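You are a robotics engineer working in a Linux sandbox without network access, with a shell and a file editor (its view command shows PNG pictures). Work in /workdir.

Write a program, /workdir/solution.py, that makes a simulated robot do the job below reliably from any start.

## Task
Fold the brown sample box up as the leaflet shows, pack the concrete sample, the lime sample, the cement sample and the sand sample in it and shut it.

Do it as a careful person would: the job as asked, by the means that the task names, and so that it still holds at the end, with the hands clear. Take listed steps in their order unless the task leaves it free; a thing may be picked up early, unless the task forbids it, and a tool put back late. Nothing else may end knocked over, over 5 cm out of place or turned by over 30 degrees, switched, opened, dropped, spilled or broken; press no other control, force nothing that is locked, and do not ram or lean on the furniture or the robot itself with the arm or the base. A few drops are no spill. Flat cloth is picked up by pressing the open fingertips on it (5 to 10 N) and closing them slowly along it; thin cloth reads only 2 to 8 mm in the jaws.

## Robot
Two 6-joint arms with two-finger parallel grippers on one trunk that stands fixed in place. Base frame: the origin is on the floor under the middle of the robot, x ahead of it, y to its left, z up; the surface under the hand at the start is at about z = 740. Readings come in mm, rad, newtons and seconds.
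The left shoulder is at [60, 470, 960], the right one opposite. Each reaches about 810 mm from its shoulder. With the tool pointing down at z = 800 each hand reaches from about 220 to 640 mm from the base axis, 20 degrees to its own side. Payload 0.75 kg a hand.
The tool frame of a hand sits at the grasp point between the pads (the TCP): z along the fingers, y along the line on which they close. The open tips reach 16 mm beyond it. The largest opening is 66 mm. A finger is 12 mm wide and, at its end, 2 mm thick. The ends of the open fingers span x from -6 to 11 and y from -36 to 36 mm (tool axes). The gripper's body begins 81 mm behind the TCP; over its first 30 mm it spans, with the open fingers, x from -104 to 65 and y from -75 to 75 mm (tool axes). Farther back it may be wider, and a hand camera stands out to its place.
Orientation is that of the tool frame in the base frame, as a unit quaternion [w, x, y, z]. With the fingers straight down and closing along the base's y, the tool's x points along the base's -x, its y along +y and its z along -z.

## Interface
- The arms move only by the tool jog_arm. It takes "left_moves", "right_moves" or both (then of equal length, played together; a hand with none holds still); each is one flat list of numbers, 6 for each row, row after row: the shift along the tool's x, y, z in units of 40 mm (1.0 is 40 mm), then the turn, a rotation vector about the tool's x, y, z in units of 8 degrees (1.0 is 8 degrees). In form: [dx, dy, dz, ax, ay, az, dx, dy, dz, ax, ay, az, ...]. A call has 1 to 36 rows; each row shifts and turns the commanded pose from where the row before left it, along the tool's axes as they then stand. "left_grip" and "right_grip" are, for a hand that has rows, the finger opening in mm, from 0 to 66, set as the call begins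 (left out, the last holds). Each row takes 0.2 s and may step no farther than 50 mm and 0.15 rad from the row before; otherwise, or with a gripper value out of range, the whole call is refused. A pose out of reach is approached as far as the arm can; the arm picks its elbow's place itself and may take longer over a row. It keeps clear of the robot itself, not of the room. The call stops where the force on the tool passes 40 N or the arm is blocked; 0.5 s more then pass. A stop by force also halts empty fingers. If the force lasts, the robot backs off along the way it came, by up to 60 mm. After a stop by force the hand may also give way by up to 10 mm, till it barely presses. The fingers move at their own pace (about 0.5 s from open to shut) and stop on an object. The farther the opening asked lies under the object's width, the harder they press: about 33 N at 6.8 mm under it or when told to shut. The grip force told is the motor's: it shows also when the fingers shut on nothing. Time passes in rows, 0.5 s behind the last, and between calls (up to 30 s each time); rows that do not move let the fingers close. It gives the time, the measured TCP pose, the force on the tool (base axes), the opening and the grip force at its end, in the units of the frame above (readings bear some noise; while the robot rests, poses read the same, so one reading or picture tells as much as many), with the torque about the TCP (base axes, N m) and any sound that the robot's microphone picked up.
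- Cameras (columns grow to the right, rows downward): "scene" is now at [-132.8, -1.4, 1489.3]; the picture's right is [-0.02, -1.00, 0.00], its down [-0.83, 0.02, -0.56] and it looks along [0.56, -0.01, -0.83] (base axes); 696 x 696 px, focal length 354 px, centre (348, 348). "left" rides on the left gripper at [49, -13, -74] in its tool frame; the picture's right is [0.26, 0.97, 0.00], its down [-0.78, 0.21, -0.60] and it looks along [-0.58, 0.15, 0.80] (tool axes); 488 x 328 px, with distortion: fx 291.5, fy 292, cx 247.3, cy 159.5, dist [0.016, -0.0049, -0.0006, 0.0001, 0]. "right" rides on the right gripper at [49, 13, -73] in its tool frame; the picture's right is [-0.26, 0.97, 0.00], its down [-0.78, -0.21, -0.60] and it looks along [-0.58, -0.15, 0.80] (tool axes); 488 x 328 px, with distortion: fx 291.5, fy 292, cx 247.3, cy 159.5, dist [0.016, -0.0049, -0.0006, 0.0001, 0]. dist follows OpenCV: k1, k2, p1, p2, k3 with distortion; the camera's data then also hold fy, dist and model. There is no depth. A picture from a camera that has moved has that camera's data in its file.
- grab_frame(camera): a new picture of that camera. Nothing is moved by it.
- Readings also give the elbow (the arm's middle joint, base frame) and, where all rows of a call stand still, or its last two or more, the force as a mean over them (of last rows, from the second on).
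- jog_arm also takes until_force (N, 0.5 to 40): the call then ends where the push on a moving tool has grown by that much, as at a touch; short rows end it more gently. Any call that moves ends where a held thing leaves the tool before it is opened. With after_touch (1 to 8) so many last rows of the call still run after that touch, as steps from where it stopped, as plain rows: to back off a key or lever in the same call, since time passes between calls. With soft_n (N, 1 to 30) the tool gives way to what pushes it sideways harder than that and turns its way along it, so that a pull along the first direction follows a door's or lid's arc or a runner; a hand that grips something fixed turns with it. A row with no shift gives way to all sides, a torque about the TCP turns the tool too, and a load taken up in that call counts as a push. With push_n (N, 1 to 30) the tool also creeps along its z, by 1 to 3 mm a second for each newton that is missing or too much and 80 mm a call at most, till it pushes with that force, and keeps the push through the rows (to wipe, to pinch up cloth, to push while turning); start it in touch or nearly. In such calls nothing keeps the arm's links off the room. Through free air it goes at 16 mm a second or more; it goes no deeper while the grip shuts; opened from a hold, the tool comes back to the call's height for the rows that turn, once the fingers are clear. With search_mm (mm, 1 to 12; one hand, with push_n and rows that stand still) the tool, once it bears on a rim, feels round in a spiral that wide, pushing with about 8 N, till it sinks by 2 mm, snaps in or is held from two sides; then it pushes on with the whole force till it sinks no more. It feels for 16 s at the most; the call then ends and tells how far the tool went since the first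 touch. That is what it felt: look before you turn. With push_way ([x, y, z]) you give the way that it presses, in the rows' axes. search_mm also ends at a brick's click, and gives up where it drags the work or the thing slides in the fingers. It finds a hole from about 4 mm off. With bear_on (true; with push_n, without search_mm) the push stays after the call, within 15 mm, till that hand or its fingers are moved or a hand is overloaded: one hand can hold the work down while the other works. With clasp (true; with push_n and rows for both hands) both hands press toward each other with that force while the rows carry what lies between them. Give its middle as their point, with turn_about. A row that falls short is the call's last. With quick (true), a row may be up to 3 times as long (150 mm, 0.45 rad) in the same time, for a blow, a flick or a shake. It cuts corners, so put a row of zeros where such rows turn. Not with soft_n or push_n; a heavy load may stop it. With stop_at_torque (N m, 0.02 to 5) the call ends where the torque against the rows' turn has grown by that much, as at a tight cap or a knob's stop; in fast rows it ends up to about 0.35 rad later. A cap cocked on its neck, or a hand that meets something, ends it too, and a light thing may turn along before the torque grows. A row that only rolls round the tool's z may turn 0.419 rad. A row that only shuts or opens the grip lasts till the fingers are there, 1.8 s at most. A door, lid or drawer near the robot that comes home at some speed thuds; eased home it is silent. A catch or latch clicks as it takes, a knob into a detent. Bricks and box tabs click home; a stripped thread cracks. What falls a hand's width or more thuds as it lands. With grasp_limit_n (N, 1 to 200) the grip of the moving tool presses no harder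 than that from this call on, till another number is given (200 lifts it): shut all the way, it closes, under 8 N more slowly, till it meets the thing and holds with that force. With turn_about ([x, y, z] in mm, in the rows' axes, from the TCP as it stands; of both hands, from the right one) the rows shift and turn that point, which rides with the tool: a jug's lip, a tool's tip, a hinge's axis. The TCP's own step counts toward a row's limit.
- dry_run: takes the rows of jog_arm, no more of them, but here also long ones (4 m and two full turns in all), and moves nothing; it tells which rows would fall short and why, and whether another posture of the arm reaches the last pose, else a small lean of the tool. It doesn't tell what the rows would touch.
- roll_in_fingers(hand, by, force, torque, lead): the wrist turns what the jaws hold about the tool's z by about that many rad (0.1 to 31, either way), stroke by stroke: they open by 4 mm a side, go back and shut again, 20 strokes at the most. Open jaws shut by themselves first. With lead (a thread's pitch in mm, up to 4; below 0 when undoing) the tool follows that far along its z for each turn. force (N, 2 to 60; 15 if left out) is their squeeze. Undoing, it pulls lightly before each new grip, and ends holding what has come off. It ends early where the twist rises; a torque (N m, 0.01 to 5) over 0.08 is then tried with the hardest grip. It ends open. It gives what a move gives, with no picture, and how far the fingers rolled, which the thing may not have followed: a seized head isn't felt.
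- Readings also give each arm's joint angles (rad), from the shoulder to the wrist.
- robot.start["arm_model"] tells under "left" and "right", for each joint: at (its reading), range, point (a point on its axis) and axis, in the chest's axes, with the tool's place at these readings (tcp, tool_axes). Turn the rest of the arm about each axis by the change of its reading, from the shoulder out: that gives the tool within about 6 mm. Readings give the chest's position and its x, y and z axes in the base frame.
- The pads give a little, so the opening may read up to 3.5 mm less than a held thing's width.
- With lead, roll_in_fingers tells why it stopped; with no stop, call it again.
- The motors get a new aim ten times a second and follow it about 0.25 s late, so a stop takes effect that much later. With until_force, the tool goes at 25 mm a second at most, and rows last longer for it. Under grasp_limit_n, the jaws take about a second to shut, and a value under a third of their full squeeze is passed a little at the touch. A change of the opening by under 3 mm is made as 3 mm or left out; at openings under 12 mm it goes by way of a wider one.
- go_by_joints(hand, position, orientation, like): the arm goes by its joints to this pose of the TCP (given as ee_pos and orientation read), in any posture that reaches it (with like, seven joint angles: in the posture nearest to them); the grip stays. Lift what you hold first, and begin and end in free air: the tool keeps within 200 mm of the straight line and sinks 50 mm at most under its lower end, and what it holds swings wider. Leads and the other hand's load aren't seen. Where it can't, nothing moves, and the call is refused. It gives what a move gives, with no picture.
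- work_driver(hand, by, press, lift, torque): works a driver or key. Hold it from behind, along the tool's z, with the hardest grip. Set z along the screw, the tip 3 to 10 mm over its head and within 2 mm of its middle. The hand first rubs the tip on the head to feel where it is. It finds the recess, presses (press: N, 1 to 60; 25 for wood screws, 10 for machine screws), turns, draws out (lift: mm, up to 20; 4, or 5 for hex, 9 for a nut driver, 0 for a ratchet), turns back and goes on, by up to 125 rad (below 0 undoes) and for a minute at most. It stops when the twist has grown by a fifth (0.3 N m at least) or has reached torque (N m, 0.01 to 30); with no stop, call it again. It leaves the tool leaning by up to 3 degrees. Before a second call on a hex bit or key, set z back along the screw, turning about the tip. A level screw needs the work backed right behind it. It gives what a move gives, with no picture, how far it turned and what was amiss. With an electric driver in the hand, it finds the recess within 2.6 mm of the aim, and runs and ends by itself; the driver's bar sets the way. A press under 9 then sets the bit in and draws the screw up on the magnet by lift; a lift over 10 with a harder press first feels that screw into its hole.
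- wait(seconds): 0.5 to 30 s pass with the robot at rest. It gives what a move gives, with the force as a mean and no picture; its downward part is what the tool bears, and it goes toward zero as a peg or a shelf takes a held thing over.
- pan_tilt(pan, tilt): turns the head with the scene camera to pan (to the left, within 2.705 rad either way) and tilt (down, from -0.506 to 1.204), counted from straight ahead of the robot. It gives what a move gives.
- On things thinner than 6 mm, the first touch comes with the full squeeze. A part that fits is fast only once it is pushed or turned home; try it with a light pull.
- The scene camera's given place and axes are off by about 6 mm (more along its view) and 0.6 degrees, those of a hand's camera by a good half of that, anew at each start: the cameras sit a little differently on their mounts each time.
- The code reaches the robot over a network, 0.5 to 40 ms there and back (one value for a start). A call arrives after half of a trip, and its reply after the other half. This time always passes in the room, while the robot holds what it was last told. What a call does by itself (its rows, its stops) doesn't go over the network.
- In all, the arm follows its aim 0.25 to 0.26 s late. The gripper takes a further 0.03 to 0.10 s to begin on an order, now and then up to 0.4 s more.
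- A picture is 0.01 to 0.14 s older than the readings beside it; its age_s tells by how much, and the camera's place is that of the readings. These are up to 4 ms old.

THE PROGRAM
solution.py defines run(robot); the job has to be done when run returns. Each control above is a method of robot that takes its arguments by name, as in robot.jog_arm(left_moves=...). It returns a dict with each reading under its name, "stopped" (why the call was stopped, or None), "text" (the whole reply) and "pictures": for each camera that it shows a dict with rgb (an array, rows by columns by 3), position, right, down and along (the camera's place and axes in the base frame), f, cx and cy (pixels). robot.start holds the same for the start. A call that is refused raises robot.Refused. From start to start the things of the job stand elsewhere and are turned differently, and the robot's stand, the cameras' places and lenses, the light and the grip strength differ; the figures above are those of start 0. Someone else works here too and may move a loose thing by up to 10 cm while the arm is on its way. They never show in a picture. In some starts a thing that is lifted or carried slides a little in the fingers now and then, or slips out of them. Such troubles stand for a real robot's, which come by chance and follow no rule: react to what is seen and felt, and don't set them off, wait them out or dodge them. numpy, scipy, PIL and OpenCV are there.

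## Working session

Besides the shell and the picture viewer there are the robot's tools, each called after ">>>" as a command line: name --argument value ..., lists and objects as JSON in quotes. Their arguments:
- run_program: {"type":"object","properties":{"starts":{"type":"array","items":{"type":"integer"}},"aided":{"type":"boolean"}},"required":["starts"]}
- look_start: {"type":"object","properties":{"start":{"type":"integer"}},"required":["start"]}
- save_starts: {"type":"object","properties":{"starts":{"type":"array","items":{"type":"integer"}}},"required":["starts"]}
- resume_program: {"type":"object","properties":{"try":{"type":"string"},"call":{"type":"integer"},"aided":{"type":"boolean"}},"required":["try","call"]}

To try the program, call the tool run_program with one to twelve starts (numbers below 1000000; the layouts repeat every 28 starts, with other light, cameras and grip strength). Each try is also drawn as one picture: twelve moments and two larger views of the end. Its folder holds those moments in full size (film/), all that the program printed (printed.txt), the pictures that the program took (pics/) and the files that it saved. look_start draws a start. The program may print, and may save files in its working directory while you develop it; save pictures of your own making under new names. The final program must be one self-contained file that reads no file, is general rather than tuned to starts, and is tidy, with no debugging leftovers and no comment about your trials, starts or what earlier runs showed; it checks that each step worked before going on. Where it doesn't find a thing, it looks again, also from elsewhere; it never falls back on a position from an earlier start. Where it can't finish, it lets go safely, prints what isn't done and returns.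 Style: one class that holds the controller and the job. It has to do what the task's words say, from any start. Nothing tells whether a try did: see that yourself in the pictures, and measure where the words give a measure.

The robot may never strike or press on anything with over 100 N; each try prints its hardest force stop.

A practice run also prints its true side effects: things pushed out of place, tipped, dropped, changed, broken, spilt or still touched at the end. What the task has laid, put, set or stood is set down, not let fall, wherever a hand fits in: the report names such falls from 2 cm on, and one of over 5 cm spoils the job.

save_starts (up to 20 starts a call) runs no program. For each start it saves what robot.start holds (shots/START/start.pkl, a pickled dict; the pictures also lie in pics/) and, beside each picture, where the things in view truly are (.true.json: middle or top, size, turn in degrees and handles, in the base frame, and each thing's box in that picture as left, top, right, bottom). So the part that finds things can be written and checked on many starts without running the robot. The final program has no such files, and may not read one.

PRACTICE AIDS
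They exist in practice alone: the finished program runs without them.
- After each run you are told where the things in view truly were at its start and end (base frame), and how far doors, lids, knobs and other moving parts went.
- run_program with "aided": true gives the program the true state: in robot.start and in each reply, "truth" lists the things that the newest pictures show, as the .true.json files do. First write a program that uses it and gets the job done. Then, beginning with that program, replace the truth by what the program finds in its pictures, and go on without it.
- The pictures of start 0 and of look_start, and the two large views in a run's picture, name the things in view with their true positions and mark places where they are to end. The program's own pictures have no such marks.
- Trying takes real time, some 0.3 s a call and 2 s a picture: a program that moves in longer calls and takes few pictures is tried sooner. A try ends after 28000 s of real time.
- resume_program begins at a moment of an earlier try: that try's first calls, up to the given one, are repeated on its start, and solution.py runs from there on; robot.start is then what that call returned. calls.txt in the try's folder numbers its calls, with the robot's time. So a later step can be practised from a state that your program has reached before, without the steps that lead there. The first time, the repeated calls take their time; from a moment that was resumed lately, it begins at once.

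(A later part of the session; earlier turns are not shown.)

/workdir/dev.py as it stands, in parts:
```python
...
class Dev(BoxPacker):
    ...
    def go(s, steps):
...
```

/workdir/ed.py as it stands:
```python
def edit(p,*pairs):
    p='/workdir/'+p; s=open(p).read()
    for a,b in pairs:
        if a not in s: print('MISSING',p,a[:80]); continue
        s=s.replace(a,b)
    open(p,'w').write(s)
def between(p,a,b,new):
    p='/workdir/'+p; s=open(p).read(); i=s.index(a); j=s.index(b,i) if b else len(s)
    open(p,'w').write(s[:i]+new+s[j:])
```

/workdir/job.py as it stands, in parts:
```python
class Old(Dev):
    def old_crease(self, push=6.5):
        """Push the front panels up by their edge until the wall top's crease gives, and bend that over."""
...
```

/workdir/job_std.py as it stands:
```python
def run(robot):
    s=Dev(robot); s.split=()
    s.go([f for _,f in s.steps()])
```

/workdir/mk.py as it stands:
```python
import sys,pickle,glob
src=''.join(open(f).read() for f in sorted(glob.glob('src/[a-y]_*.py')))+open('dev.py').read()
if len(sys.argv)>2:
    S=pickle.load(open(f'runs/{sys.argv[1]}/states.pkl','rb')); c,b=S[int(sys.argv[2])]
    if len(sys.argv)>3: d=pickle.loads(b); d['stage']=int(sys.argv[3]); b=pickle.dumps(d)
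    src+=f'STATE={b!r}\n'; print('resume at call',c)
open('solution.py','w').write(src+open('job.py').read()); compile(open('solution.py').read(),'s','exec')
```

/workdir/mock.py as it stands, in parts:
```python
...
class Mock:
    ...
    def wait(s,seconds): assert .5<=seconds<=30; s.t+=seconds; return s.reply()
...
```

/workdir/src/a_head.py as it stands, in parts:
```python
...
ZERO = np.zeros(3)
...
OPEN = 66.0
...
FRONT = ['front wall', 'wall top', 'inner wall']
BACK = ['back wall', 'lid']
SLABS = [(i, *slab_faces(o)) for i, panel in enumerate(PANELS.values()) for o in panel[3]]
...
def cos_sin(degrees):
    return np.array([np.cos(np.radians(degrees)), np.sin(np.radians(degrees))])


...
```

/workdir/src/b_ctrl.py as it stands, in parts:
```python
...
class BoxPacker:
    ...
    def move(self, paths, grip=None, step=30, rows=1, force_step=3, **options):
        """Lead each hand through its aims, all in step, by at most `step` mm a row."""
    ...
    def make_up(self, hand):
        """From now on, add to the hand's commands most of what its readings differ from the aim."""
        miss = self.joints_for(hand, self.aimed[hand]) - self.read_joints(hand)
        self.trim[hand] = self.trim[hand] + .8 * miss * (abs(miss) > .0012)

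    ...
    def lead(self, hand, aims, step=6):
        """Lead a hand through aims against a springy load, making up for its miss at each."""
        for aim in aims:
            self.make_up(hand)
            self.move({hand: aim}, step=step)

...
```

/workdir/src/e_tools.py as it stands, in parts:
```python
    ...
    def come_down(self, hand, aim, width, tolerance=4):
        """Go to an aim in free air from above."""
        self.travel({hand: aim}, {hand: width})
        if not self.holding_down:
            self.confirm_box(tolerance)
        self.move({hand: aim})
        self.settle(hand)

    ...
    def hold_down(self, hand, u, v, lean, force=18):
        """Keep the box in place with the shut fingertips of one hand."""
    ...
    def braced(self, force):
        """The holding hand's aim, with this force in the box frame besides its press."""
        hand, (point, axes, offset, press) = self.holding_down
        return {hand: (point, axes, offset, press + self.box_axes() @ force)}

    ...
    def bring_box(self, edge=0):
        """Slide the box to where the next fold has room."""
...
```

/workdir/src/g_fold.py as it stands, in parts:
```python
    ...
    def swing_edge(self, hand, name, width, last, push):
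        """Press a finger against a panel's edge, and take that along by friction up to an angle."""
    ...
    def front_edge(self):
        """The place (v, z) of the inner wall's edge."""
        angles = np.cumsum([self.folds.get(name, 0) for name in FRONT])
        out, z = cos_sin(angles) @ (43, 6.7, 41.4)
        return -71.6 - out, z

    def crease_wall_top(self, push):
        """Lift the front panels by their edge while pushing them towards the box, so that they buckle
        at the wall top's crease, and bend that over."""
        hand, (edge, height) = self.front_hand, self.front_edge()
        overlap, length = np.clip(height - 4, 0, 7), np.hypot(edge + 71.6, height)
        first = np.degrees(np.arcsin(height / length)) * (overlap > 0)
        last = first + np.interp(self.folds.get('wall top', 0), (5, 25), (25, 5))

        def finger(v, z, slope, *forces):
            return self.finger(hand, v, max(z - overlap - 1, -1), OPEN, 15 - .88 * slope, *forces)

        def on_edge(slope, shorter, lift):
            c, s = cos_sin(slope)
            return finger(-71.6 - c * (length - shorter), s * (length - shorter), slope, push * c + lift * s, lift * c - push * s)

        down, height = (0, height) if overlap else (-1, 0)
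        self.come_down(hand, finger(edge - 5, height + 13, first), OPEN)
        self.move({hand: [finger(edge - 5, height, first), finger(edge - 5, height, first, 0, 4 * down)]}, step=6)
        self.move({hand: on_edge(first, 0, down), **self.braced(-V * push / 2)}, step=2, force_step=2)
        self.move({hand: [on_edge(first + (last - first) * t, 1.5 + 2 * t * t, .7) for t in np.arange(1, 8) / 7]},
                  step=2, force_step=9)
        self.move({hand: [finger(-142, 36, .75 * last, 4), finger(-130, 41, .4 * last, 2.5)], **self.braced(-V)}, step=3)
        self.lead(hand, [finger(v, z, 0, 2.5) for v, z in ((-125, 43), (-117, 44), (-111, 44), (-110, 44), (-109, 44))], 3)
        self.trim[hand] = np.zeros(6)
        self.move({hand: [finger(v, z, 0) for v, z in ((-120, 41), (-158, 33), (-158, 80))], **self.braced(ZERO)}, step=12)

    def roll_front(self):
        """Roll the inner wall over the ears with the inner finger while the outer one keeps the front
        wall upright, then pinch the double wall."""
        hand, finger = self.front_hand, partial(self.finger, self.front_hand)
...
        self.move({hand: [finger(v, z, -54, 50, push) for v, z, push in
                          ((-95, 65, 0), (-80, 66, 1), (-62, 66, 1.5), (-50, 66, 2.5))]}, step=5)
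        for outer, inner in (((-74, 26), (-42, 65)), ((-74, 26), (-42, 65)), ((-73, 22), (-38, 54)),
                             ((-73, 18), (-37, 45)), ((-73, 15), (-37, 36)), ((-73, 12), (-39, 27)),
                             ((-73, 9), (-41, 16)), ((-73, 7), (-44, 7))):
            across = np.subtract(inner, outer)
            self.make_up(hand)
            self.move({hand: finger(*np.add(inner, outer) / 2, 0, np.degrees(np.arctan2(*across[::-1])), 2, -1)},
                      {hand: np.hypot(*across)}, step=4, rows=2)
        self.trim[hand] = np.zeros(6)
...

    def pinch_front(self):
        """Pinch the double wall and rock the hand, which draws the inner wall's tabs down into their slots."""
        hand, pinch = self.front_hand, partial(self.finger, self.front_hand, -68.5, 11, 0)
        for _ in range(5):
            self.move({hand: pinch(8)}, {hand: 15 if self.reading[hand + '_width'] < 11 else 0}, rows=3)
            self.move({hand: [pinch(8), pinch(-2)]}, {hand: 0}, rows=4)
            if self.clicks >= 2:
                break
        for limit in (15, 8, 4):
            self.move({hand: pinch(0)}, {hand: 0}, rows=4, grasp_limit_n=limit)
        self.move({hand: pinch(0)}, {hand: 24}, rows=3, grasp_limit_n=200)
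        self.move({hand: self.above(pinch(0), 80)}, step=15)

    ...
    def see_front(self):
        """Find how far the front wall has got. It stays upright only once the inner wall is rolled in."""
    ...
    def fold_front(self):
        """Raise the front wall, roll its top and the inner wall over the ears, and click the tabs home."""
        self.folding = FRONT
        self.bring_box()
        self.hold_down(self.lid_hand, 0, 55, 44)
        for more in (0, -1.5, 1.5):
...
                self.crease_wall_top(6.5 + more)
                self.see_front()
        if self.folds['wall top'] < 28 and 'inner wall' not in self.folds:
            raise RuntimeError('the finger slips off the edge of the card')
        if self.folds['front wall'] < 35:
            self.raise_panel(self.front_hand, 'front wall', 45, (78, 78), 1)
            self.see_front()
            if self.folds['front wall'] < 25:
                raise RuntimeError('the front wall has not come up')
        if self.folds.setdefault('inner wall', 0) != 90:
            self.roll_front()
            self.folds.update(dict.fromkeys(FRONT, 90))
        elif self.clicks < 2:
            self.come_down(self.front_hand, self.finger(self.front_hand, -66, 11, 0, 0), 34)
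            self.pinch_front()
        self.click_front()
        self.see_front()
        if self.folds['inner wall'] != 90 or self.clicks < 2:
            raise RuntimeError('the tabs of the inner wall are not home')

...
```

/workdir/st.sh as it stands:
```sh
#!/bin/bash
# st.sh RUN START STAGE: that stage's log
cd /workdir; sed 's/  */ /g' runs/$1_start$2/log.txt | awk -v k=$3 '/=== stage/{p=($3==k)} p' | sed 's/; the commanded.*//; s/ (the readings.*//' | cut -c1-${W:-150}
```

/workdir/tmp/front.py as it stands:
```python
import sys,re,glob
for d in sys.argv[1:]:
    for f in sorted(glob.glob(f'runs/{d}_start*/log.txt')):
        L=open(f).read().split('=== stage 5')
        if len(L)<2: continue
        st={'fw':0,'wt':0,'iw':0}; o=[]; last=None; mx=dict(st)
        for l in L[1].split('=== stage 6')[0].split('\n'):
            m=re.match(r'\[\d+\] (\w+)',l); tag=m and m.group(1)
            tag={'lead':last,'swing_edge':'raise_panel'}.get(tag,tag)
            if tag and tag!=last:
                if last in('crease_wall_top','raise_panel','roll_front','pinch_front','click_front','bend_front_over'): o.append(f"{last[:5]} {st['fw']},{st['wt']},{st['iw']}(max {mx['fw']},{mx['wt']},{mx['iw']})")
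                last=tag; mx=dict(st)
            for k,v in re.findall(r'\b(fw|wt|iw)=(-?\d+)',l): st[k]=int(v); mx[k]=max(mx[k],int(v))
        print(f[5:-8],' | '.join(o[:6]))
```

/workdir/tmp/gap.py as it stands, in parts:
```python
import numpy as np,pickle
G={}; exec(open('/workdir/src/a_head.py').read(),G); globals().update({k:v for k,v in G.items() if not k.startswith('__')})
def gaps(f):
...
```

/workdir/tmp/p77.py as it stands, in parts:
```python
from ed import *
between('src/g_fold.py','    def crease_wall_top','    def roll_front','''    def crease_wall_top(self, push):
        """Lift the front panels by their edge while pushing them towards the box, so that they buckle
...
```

```bash
cd /workdir && cut -c1-150 runs/074_start9/log.txt | sed -n '15,200p'
```

```text
[750] old_crease r(-1,-149,79)e(-1,1,-1) l(4,56,5)e(4,0,2)w0F(-2,1,29) iw=1 wt=1 fw=21 
track ['right', 'scene'] 0.98 [408.7 -62.5   0.2] front wall=20 wall top=0 
track ['right', 'scene'] 0.98 [408.9 -62.3   0.3] front wall=15 wall top=10 
track ['right', 'scene'] 0.99 [408.8 -62.4   0.2] front wall=18 wall top=4 
[762] crease_wall_top r(2,-159,24)e(2,3,1) 
[763] crease_wall_top r(2,-159,23)e(2,3,1) 
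[764] crease_wall_top r(-2,-153,23)e(-2,4,0)F(-6,-19,7) l(3,55,6)e(4,0,3)w0F(-2,6,28) 
[765] crease_wall_top r(-2,-153,26)e(-2,1,-1)F(-8,-22,8) fw=23 
[766] crease_wall_top r(-2,-150,31)e(-2,1,-1)F(-9,-21,8) fw=26 
[768] crease_wall_top r(-1,-148,37)e(-1,1,0)F(-8,-21,11) iw=5 wt=6 
[769] crease_wall_top r(-2,-141,42)e(-2,4,0)F(-7,-19,11) iw=15 wt=16 fw=22 
[770] crease_wall_top r(-14,-117,41)e(-14,25,-4)F(-4,-7,3) wt=25 iw=9 fw=44 
[771] crease_wall_top r(-15,-114,44)e(-15,24,-5)F(-4,-9,2) fw=48 
[772] crease_wall_top r(-15,-110,47)e(-15,24,-7)F(-5,-8,2) fw=52 
[774] crease_wall_top r(-12,-121,26)e(-12,21,-2)F(5,5,-2) l(3,55,6)e(5,0,3)w0F(-2,3,26) wt=20 fw=45 iw=7 
[776] crease_wall_top r(-8,-116,31)e(-8,14,-2)F(5,5,-4) l(3,55,6)e(5,0,3)w0F(-3,3,26) wt=18 iw=5 fw=44 
[777] lead r(-1,-123,36)e(-1,2,1)F(6,4,-4) iw=3 wt=15 fw=36 
[778] lead r(2,-118,39)e(2,-1,3)F(-6,-7,2) fw=40 
[779] lead r(1,-112,36)e(1,-1,0)F(-5,-6,1) wt=16 fw=42 
[780] lead r(1,-111,36)e(1,-1,0)F(-6,-6,1) 
[780] lead r(0,-109,36)e(0,0,0)F(-1,-4,1) fw=44 
[781] crease_wall_top r(-3,-118,30)e(-3,2,-3) l(4,55,6)e(5,0,3)w0F(3,-2,27) fw=37 
[782] crease_wall_top r(-2,-155,24)e(-2,3,-1) l(3,55,5)e(4,0,2)w0F(3,-3,26) iw=2 wt=12 fw=25 
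[784] crease_wall_top r(-1,-157,72)e(-1,1,0) l(3,55,6)e(4,0,3)w0F(3,-4,27) 
track ['right', 'scene'] 0.99 [408.7 -61.7   0.1] front wall=29 wall top=-1 
track ['right', 'scene'] 0.98 [409.1 -61.8   0.3] front wall=18 wall top=21 
track ['right', 'scene'] 0.97 [409.  -61.7   0.2] front wall=21 wall top=14 
[796] crease_wall_top r(2,-158,37)e(2,-1,1) 
[798] crease_wall_top r(-6,-138,35)e(-6,13,-1)F(-5,-13,8) l(3,55,6)e(5,1,3)w0F(-1,5,24) iw=10 wt=26 fw=21 
[802] crease_wall_top r(-15,-104,53)e(-15,20,-10)F(-7,-10,4) iw=9 wt=31 fw=57 
[807] crease_wall_top r(-7,-119,30)e(-7,11,-3)F(7,6,-3) l(4,55,5)e(5,1,2)w0F(-4,4,28) wt=21 fw=42 iw=4 
[808] lead r(-1,-123,36)e(-1,2,1)F(7,4,-3) iw=3 wt=18 fw=34 
[809] lead r(0,-117,37)e(0,0,1)F(-6,-5,2) fw=38 
[810] lead r(2,-112,37)e(2,-1,1)F(-5,-4,1) wt=20 fw=41 
[811] lead r(0,-109,36)e(0,1,0)F(-5,-6,1) 
[811] lead r(0,-109,36)e(0,0,0)F(-3,-4,2) fw=43 
[814] crease_wall_top r(-2,-156,72)e(-2,2,0) l(3,55,5)e(4,1,2)w0F(-2,1,26) iw=2 wt=16 fw=28 
track ['right', 'scene'] 0.98 [408.9 -61.3   0. ] front wall=32 wall top=5 
track ['right', 'scene'] 0.98 [409.3 -61.5   0.3] front wall=21 wall top=24 
track ['right', 'scene'] 0.99 [409.2 -61.4   0.2] front wall=24 wall top=19 
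=== stage 6 after call 431
```

```bash
cd /workdir && cat > tmp/p78.py <<'E'
from ed import *
between('src/g_fold.py','    def crease_wall_top','    def pinch_front','''    def crease_wall_top(self, push):
        """Lift the flat front panels by their edge while pushing them towards the box, so that they
        buckle at the wall top's crease, and bend that over."""
        hand, edge = self.front_hand, -162.7

        def finger(v, z, *forces, tilt=15):
            return self.finger(hand, v, z, OPEN, tilt, *forces)

        self.come_down(hand, finger(edge - 5, 12), OPEN)
        self.move({hand: [finger(edge - 5, -1), finger(edge - 5, -1, 0, -4)]}, step=6)
        self.move({hand: finger(edge, -1, push, -1), **self.braced(-V * push / 2)}, step=2, force_step=2)
        path = []
        for bend in range(2, 15, 2):
            (out, z), (c, s) = cos_sin(bend * np.array([1, 1.85, 2.6])) @ FRONT_WIDTHS, cos_sin(1.8 * bend)
            path.append(finger(-70 - out, z - 1, push * c + .7 * s, .7 * c - push * s, tilt=max(15 - 2 * bend, -6)))
        self.move({hand: path}, step=2, force_step=9)
        self.move({hand: [finger(-142, 35, 4, tilt=0), finger(-130, 40, 2.5, tilt=8)], **self.braced(-V)}, step=3)
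        self.lead(hand, [finger(v, z, 2.5) for v, z in ((-125, 42), (-117, 43), (-111, 43), (-110, 43), (-109, 43))], 3)
        self.trim[hand] = np.zeros(6)
        self.move({hand: [finger(-120, 40), finger(-155, 32), finger(-155, 80)], **self.braced(ZERO)}, step=12)

    def straddle(self, pairs, *forces):
        """Lead the front hand's outer and inner fingertip through these pairs of places (v, z)."""
        hand = self.front_hand
        for outer, inner in pairs:
            across = np.subtract(inner, outer)
            aim = self.finger(hand, *np.add(inner, outer) / 2, 0, np.degrees(np.arctan2(*across[::-1])), *forces)
            self.make_up(hand)
            self.move({hand: aim}, {hand: np.hypot(*across)}, step=4, rows=2)
        self.trim[hand] = np.zeros(6)

    def kink_wall_top(self):
        """Where the front panels have come up with too little of a bend: press the front wall down
        with the inner finger while the outer one keeps the inner wall up."""
        v, z = self.front_edge()
        self.folds['front wall'] = slope = np.degrees(np.arctan2(z, -71.6 - v))
        self.swing_edge(self.front_hand, 'front wall', np.hypot(z, v + 71.6), max(slope + 8, 55), 6)
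        self.straddle((((-123, 40), (-70, 51)), ((-123, 22), (-86, 29)), ((-122, 14), (-93, 19)), ((-121, 9), (-98, 12)),
                       ((-119, 5), (-102, 5)), ((-117, 6), (-105, 4)), ((-115, 7), (-106, 4))), 0, -1)
        self.wait(3)
        self.straddle((((-135, 12), (-100, 12)), ((-155, 40), (-100, 40)), ((-155, 85), (-100, 85))))
        self.folds.update({'front wall': 8, 'wall top': 45})

    def roll_front(self):
        """Roll the inner wall over the ears with the inner finger while the outer one keeps the front
        wall upright, then pinch the double wall."""
        hand, finger = self.front_hand, partial(self.finger, self.front_hand)
        self.come_down(hand, finger(min(self.front_edge()[0] - 14, -112), 65, -54, 50), 54)
        self.move({hand: [finger(v, z, -54, 50, push) for v, z, push in
                          ((-95, 65, 0), (-80, 66, 1), (-62, 66, 1.5), (-50, 66, 2.5))]}, step=5)
        self.straddle((((-74, 26), (-42, 65)), ((-74, 26), (-42, 65)), ((-73, 22), (-38, 54)), ((-73, 18), (-37, 45)),
                       ((-73, 15), (-37, 36)), ((-73, 12), (-39, 27)), ((-73, 9), (-41, 16)), ((-73, 7), (-44, 7))), 2, -1)
        for width in (25, 21, 17, 13, 9):
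            self.move({hand: finger(width / 2 - 73, 11 - width / 6, 0, 0)}, {hand: width}, step=4, rows=2)
        self.pinch_front()

''')
edit('src/g_fold.py',("@ (43, 6.7, 41.4)","@ FRONT_WIDTHS"),
("""        for more in (0, -1.5, 1.5):
            if self.folds.get('wall top', 0) < 35 and 'inner wall' not in self.folds:
                self.crease_wall_top(6.5 + more)
                self.see_front()
""","""        for push in (6.5, 5, 8):
            if self.folds.get('wall top', 0) < 33 and 'inner wall' not in self.folds:
                self.crease_wall_top(push) if self.front_edge()[1] < 8 else self.kink_wall_top()
                self.see_front()
"""))
edit('src/a_head.py',("BACK = ['back wall', 'lid']","FRONT_WIDTHS = (43, 6.7, 41.4)\nBACK = ['back wall', 'lid']"))
E
PYTHONPATH=. python3 tmp/p78.py
{ echo "class Old(Dev):"; sed 's/def crease_wall_top/def old_crease/' tmp/old_crease.txt; cat <<'E'
def run(robot):
    s=Old(robot); s.split=(); s.tries=1
    def f():
        s.folding=FRONT; s.bring_box(); s.hold_down(s.lid_hand,0,55,44); s.old_crease(6.5); s.see_front(); s.kink_wall_top(); s.see_front(); s.fold_front()
    s.go([None]*5+[f])
E
} > job.py
python3 mk.py 070_start9 5
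```

```text
resume at call 357
```

>>> resume_program --try "070_start9" --call 357 --aided true

```text
start 9: the program ran to its end; ended at 931 s after 143 calls; force stops 0; side effects: none; picture: runs/075_start9/film.png
truly, at the start (base frame, mm): brown sample box middle [432.0, 173.0, 741.0], turned -8.0 degrees; concrete sample middle [396.0, -290.0, 754.0], turned 147.0 degrees; brown sample box inside top [432.0, 175.0, 743.0], turned -8.0 degrees; lime sample middle [327.0, 555.0, 756.0], turned -99.0 degrees; cement sample middle [358.0, -118.0, 756.0], turned 172.0 degrees; sand sample middle [332.0, 440.0, 756.0], turned -50.0 degrees; brown sample box inner wall middle [413.0, 32.0, 741.0], turned to 0.0 degrees (shut 90.0, open 0.0); brown sample box wall top middle [416.0, 56.0, 741.0], turned to -0.0 degrees (shut 90.0, open 0.0); brown sample box lid middle [455.0, 353.0, 741.0], turned to 0.0 degrees (shut 90.0, open 0.0); brown sample box front wall middle [419.0, 81.0, 741.0], turned to -0.0 degrees (shut 90.0, open 0.0); brown sample box left front ear middle [307.0, 93.0, 741.0], turned to -0.0 degrees (shut 90.0, open 0.0); brown sample box left lid wing middle [353.0, 369.0, 741.0], turned to 0.0 degrees (shut 90.0, open 0.0); brown sample box lid flap middle [466.0, 436.0, 741.0], turned to 0.0 degrees (shut 90.0, open 0.0); brown sample box back wall middle [444.0, 265.0, 741.0], turned to -0.0 degrees (shut 90.0, open 0.0); brown sample box left back ear middle [332.0, 280.0, 741.0], turned to 0.0 degrees (shut 90.0, open 0.0); brown sample box right lid wing middle [558.0, 342.0, 741.0], turned to 0.0 degrees (shut 90.0, open 0.0)
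truly, at the end (base frame, mm): brown sample box middle [410.0, -66.0, 742.0], turned 0.0 degrees; concrete sample middle [299.0, -352.0, 754.0], turned -151.0 degrees; brown sample box inside top [410.0, -64.0, 743.0], turned 0.0 degrees; lime sample middle [327.0, 555.0, 756.0], turned -99.0 degrees; cement sample middle [499.0, -360.0, 756.0], turned 135.0 degrees; sand sample middle [580.0, 498.0, 756.0], turned -19.0 degrees; brown sample box wall top middle [410.0, -135.0, 785.0], turned to 88.6 degrees (shut 90.0, open 0.0); brown sample box front wall middle [410.0, -138.0, 763.0], turned to 89.3 degrees (shut 90.0, open 0.0); brown sample box inner wall middle [410.0, -131.0, 764.0], turned to 90.5 degrees (shut 90.0, open 0.0); brown sample box left front ear middle [345.0, -135.0, 763.0], turned to 89.5 degrees (shut 90.0, open 0.0); brown sample box right front ear middle [475.0, -134.0, 763.0], turned to 89.5 degrees (shut 90.0, open 0.0); brown sample box left side middle [318.0, -66.0, 763.0], turned to 89.0 degrees (shut 90.0, open 0.0); brown sample box right side middle [502.0, -66.0, 763.0], turned to 89.0 degrees (shut 90.0, open 0.0); brown sample box left back ear middle [342.0, 1.0, 763.0], turned to 92.3 degrees (shut 90.0, open 0.0); brown sample box back wall middle [409.0, 27.0, 742.0], turned to -0.1 degrees (shut 90.0, open 0.0); leaflet middle [698.0, 9.0, 873.0], turned -82.0 degrees
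truly, parts that move: brown sample box inner wall turns from 90 (shut) to 0 (open) degrees: 0 at the start, 0 to 109.2 on the way, 90.5 at the end; brown sample box wall top turns from 90 (shut) to 0 (open) degrees: -0 at the start, -0 to 98.9 on the way, 88.6 at the end; brown sample box lid turns from 90 (shut) to 0 (open) degrees: 0 at the start, -0.4 to 0 on the way, -0 at the end; brown sample box front wall turns from 90 (shut) to 0 (open) degrees: -0 at the start, -0.1 to 91.4 on the way, 89.3 at the end; brown sample box left front ear turns from 90 (shut) to 0 (open) degrees: -0 at the start, -0 to 106.1 on the way, 89.5 at the end; brown sample box left lid wing turns from 90 (shut) to 0 (open) degrees: 0 at the start, 0 to 0.2 on the way, 0.2 at the end; brown sample box lid flap turns from 90 (shut) to 0 (open) degrees: 0 at the start, 0 to 0.2 on the way, 0.2 at the end; brown sample box back wall turns from 90 (shut) to 0 (open) degrees: -0 at the start, -0.2 to 1.2 on the way, -0.1 at the end
```

```bash
cd /workdir && cut -c1-150 runs/075_start9/log.txt | sed -n '15,100p' | grep -v "click_f\|pinch_f"; python3 tmp/front.py 075
```

```text
[750] old_crease r(-1,-149,79)e(-1,1,-1) l(4,56,6)e(4,0,3)w0F(-6,5,29) iw=1 wt=1 fw=21 
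track ['right', 'scene'] 0.98 [408.9 -62.4   0.3] front wall=20 wall top=0 
track ['right', 'scene'] 0.98 [409.1 -62.3   0.4] front wall=15 wall top=11 
track ['right', 'scene'] 0.98 [409.1 -62.8   0.3] front wall=19 wall top=2 
[763] swing_edge r(2,-161,18)e(2,2,0) 
[765] swing_edge r(-2,-150,18)e(-2,4,0)F(-5,-4,2) l(3,55,5)e(4,1,2)w0F(-1,3,28) 
[770] swing_edge r(-1,-117,58)e(-1,4,-2)F(1,-2,-6) iw=5 wt=6 fw=50 
[771] straddle r(2,-101,46)e(2,-4,1)w54F(0,-1,3) wt=5 fw=40 
[773] straddle r(1,-107,25)e(1,-3,-1)w38F(1,-1,2) wt=4 iw=4 fw=39 
[774] straddle r(2,-106,19)e(2,1,3)w30F(-3,-4,5) fw=41 
[777] straddle r(2,-106,14)e(2,4,3)w24F(-1,-1,7) wt=25 iw=11 fw=29 
[779] straddle r(2,-107,9)e(2,4,4)w16F(-5,-2,10) wt=56 iw=12 fw=15 
[780] straddle r(2,-107,6)e(2,4,1)w16F(-1,-1,9) iw=8 wt=78 fw=6 
[781] straddle r(2,-113,4)e(2,-2,-1)w10F(-2,-2,10) iw=11 wt=88 fw=-0 
wait3 wt=85 
[786] straddle r(-2,-116,9)e(-2,2,-3)w35 iw=4 wt=47 fw=10 
[788] straddle r(-1,-126,41)e(-1,2,1)w55 
[791] straddle r(2,-127,86)e(2,0,1)w55 
track ['right', 'scene'] 0.98 [408.4 -61.6   0.2] front wall=10 wall top=47 
track ['right', 'scene'] 0.97 [408.3 -61.3   0.2] front wall=18 wall top=37 
track ['right', 'scene'] 0.98 [408.1 -61.5   0.1] front wall=13 wall top=43 
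[798] lift_off l(1,56,22)e(-2,2,-5)w0 box(410,-64,0.0,t0) 
track ['scene'] 1.00 [409.7 -62.9   0.4]  
track ['scene'] 0.99 [409.8 -62.9   0.4]  
[814] bear_down l(1,55,6)e(1,0,3)w0F(-3,0,28) 
track ['scene'] 0.99 [409.6 -62.8   0.4]  
travel wt=46 
[822] swing_edge r(3,-122,0)e(3,0,1) 
[823] swing_edge r(-2,-107,0)e(-2,7,1)F(-6,-7,2) l(1,55,6)e(1,0,3)w0F(-1,2,25) fw=19 wt=50 
[827] swing_edge r(-3,-94,23)e(-3,5,-3)F(1,-4,-6) box(410,-64,0.0,t1) wt=46 fw=51 bw=1 
[829] raise_panel r(0,-156,18)e(0,0,-2) l(1,55,6)e(1,0,3)w0F(1,-3,26) box(410,-64,0.0,t0) fw=21 
track ['right', 'scene'] 0.98 [410.7 -61.1   0.8]  
track ['right', 'scene'] 0.98 [410.5 -62.4   0.5] front wall=21 
[844] swing_edge r(0,-120,2)e(0,-1,0) 
[846] swing_edge r(-3,-107,2)e(-3,4,0)F(-6,-6,3) l(0,55,6)e(1,0,3)w0F(2,-2,24) 
[850] swing_edge r(-3,-83,27)e(-3,5,0)F(-4,-7,-1) box(410,-64,0.0,t1) fw=68 FE+=85 
[850] lead r(-3,-78,29)e(-3,2,-3)F(7,1,-6) box(410,-64,0.0,t0) fw=76 FE+=86 FE-=86 
[851] lead r(-3,-78,30)e(-3,2,-3)F(6,2,-6) box(410,-63,0.0,t1) 
[855] raise_panel r(-4,-114,78)e(-4,-3,-12) l(0,56,5)e(1,1,2)w0F(0,-2,25) box(410,-63,0.0,t0) fw=39 FE+=83 FE-=85 
track ['right', 'scene'] 0.99 [409.5 -62.    0.3] front wall=37 wall top=49 
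track ['right', 'scene'] 0.99 [409.5 -61.9   0.3] front wall=36 wall top=52 
track ['right', 'scene'] 0.73 [409.4 -62.    0.3] front wall=45 wall top=4 
[870] roll_front r(-2,-45,71)e(-2,5,5)w54F(-4,-5,4) iw=6 wt=67 fw=72 FE+=86 
[871] straddle r(0,-60,44)e(0,-2,-1)w50F(-5,-6,6) wt=70 fw=76 FE+=87 FE-=87 
[872] straddle r(0,-60,43)e(0,-2,-2)w50F(-6,-7,5) 
[873] straddle r(0,-54,40)e(0,1,2)w48F(-1,-3,-1) iw=8 fw=86 FE+=99 FE-=100 S-=82 S+=82 
[874] straddle r(1,-53,35)e(1,2,4)w45F(-3,-4,6) iw=13 fw=91 FE+=106 FE-=106 S-=85 S+=85 
[875] straddle r(3,-52,31)e(3,3,6)w42F(-7,-8,14) wt=81 iw=17 FE+=104 FE-=104 S+=89 S-=89 
[876] straddle r(2,-53,20)e(2,3,0)w37F(-2,-3,8) wt=99 iw=24 FE+=94 FE-=94 S+=92 S-=91 
[878] straddle r(-2,-55,11)e(-2,2,-2)w32F(-3,-2,1) iw=44 fw=90 wt=98 FE+=92 FE-=92 
[880] straddle r(1,-56,10)e(1,3,3)w28F(0,-1,5) box(411,-62,1.0,t0) iw=52 bw=0 FE+=90 FE-=90 
[882] roll_front r(2,-57,10)e(2,3,3)w24 box(411,-61,1.0,t0) iw=57 
[884] roll_front r(1,-58,10)e(1,4,2)w23 iw=60 fw=88 
[885] roll_front r(1,-60,10)e(1,5,2)w19 iw=80 wt=84 S+=89 S-=89 
[886] roll_front r(1,-62,11)e(1,5,2)w14 iw=96 wt=75 
[888] roll_front r(1,-64,12)e(1,4,2)w8 iw=109 fw=90 wt=71 S+=88 
[904] lift_off l(-1,57,22)e(-2,1,-6)w0 box(410,-64,0.0,t0) 
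track ['scene'] 0.99 [407.9 -63.5  -0.1]  
track ['scene'] 0.99 [407.9 -63.4  -0. ]  
track ['right', 'scene'] 0.99 [406.6 -64.7  -0.3] front wall=87 wall top=90 inner wall=90 
track ['right', 'scene'] 0.99 [406.7 -64.4  -0.3] front wall=86 wall top=52 inner wall=60 
track ['right', 'scene'] 1.00 [406.9 -64.5  -0.3] front wall=86 wall top=51 inner wall=31 
track ['right', 'scene'] 0.99 [406.4 -65.4  -0.4]  
=== stage 6 after call 500
075_start9 raise 50,6,5(max 50,6,5) | raise 39,46,4(max 76,50,4) | roll_ 72,67,6(max 72,67,6) | roll_ 90,71,109(max 90,98,109) | pinch 90,80,99(max 90,80,109)
```

```bash
cd /workdir && cp job_std.py job.py && python3 mk.py && cat tmp/ears3.py && for n in 3 6 8 9 11 12 13 14; do echo "-- $n"; for st in 3 4; do ./st.sh 070 $n $st | grep -c "wait3"; done | tr '\n' ' '; done; N=1 timeout 500 python3 mock.py 15 2>&1 | tail -3
```

```text
import pickle,cv2,numpy as np,sys
G={}; exec(open('/workdir/solution.py').read(),G); globals().update({k:v for k,v in G.items() if not k.startswith('__')})
for run in sys.argv[1:]:
    S=pickle.load(open(f'runs/{run}/states.pkl','rb')); P=pickle.load(open(f'runs/{run}/pics.pkl','rb')); o=[]
    for stage,kind in ((3,'front ear'),(4,'back ear')):
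        if stage not in S: continue
        s=BoxPacker.__new__(BoxPacker); s.__dict__.update(pickle.loads(S[stage][1]))
        for c,p,r,n,box,folds,T in [p for p in P if S[stage][0]<p[3]<=S.get(stage+1,[9999])[0] and p[0]!='scene'][:6]:
            s.reading=r; s.box=box.copy(); s.folds=dict(folds); v=s.view_of(c,p); k=1 if s.in_box_frame(box,v['eye'])[0]>0 else -1
            s.inspect=lambda *a:v; A=s.see_ear(c,(kind,k)); nm='right' if k>0 else 'left'; t=round(T[f'{nm} {kind}']['now']); ts=round(T[f'{nm} side']['now'])
            o.append(f"{A}/{t}{'!!' if abs(A-t)>12 else ''}(s{s.folds['side',k]:.0f}/{ts})")
    print(run,*o)
-- 3
2 2 -- 6
2 2 -- 8
2 2 -- 9
2 2 -- 11
2 2 -- 12
2 2 -- 13
2 2 -- 14
2 2   File "<string>", line 1511, in fold_front
TypeError: blind.<locals>.<lambda>() missing 1 required positional argument: 'v'
```

```bash
cd /workdir && grep -n "see_front" mock.py
```

```text
51:    D.calibrate=cal; D.confirm_box=lambda s,*a:None; D.see_front=lambda s,v:s.folds.update(zip(FRONT,[(0,48),(44,48),(90,90,90)][next(M.k)])); M.k=iter(range(3)); D.see_flap=lambda s:s.folds.update({"back wall":12,"lid":2,"flap":55*("flap" in s.folds)}); D.see_ear=lambda s,h,n:(s.inspect(h,70*n[1],95*s.own_side(h)[1]),s.folds.setdefault(n,-10))[1]; D.see_lid=see_lid; D.note=lambda s,r:(G['BoxPacker'].note(s,r),setattr(s,'clicks',2)); D.look=lambda s,c:{'camera':c}; D.track=lambda s,*a,**k:1; D.measure=lambda s,*a,**k:1
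```

```bash
cd /workdir && sed -i 's/D.see_front=lambda s,v:s.folds/D.see_front=lambda s:s.folds/' mock.py && N=1 timeout 500 python3 mock.py 15 2>&1 | tail -3
```

```text
15 t=1140 {'1travel q4': '1.34/1.6', '2travel q4': '0.80/1.6', '3travel q4': '0.72/1.8', '4travel q4': '0.85/-1.6', '5travel q4': '0.86/-1.7', '6swing_edge hands': 10, '8travel q4': '0.82/-1.7', '11settle q4': '0.79/1.6', '11bear_down q4': '0.79/1.7', '11lay_lid_over q4': '0.84/1.6', '11travel q4': '1.30/-1.8'} === stage 12 after call 562
```

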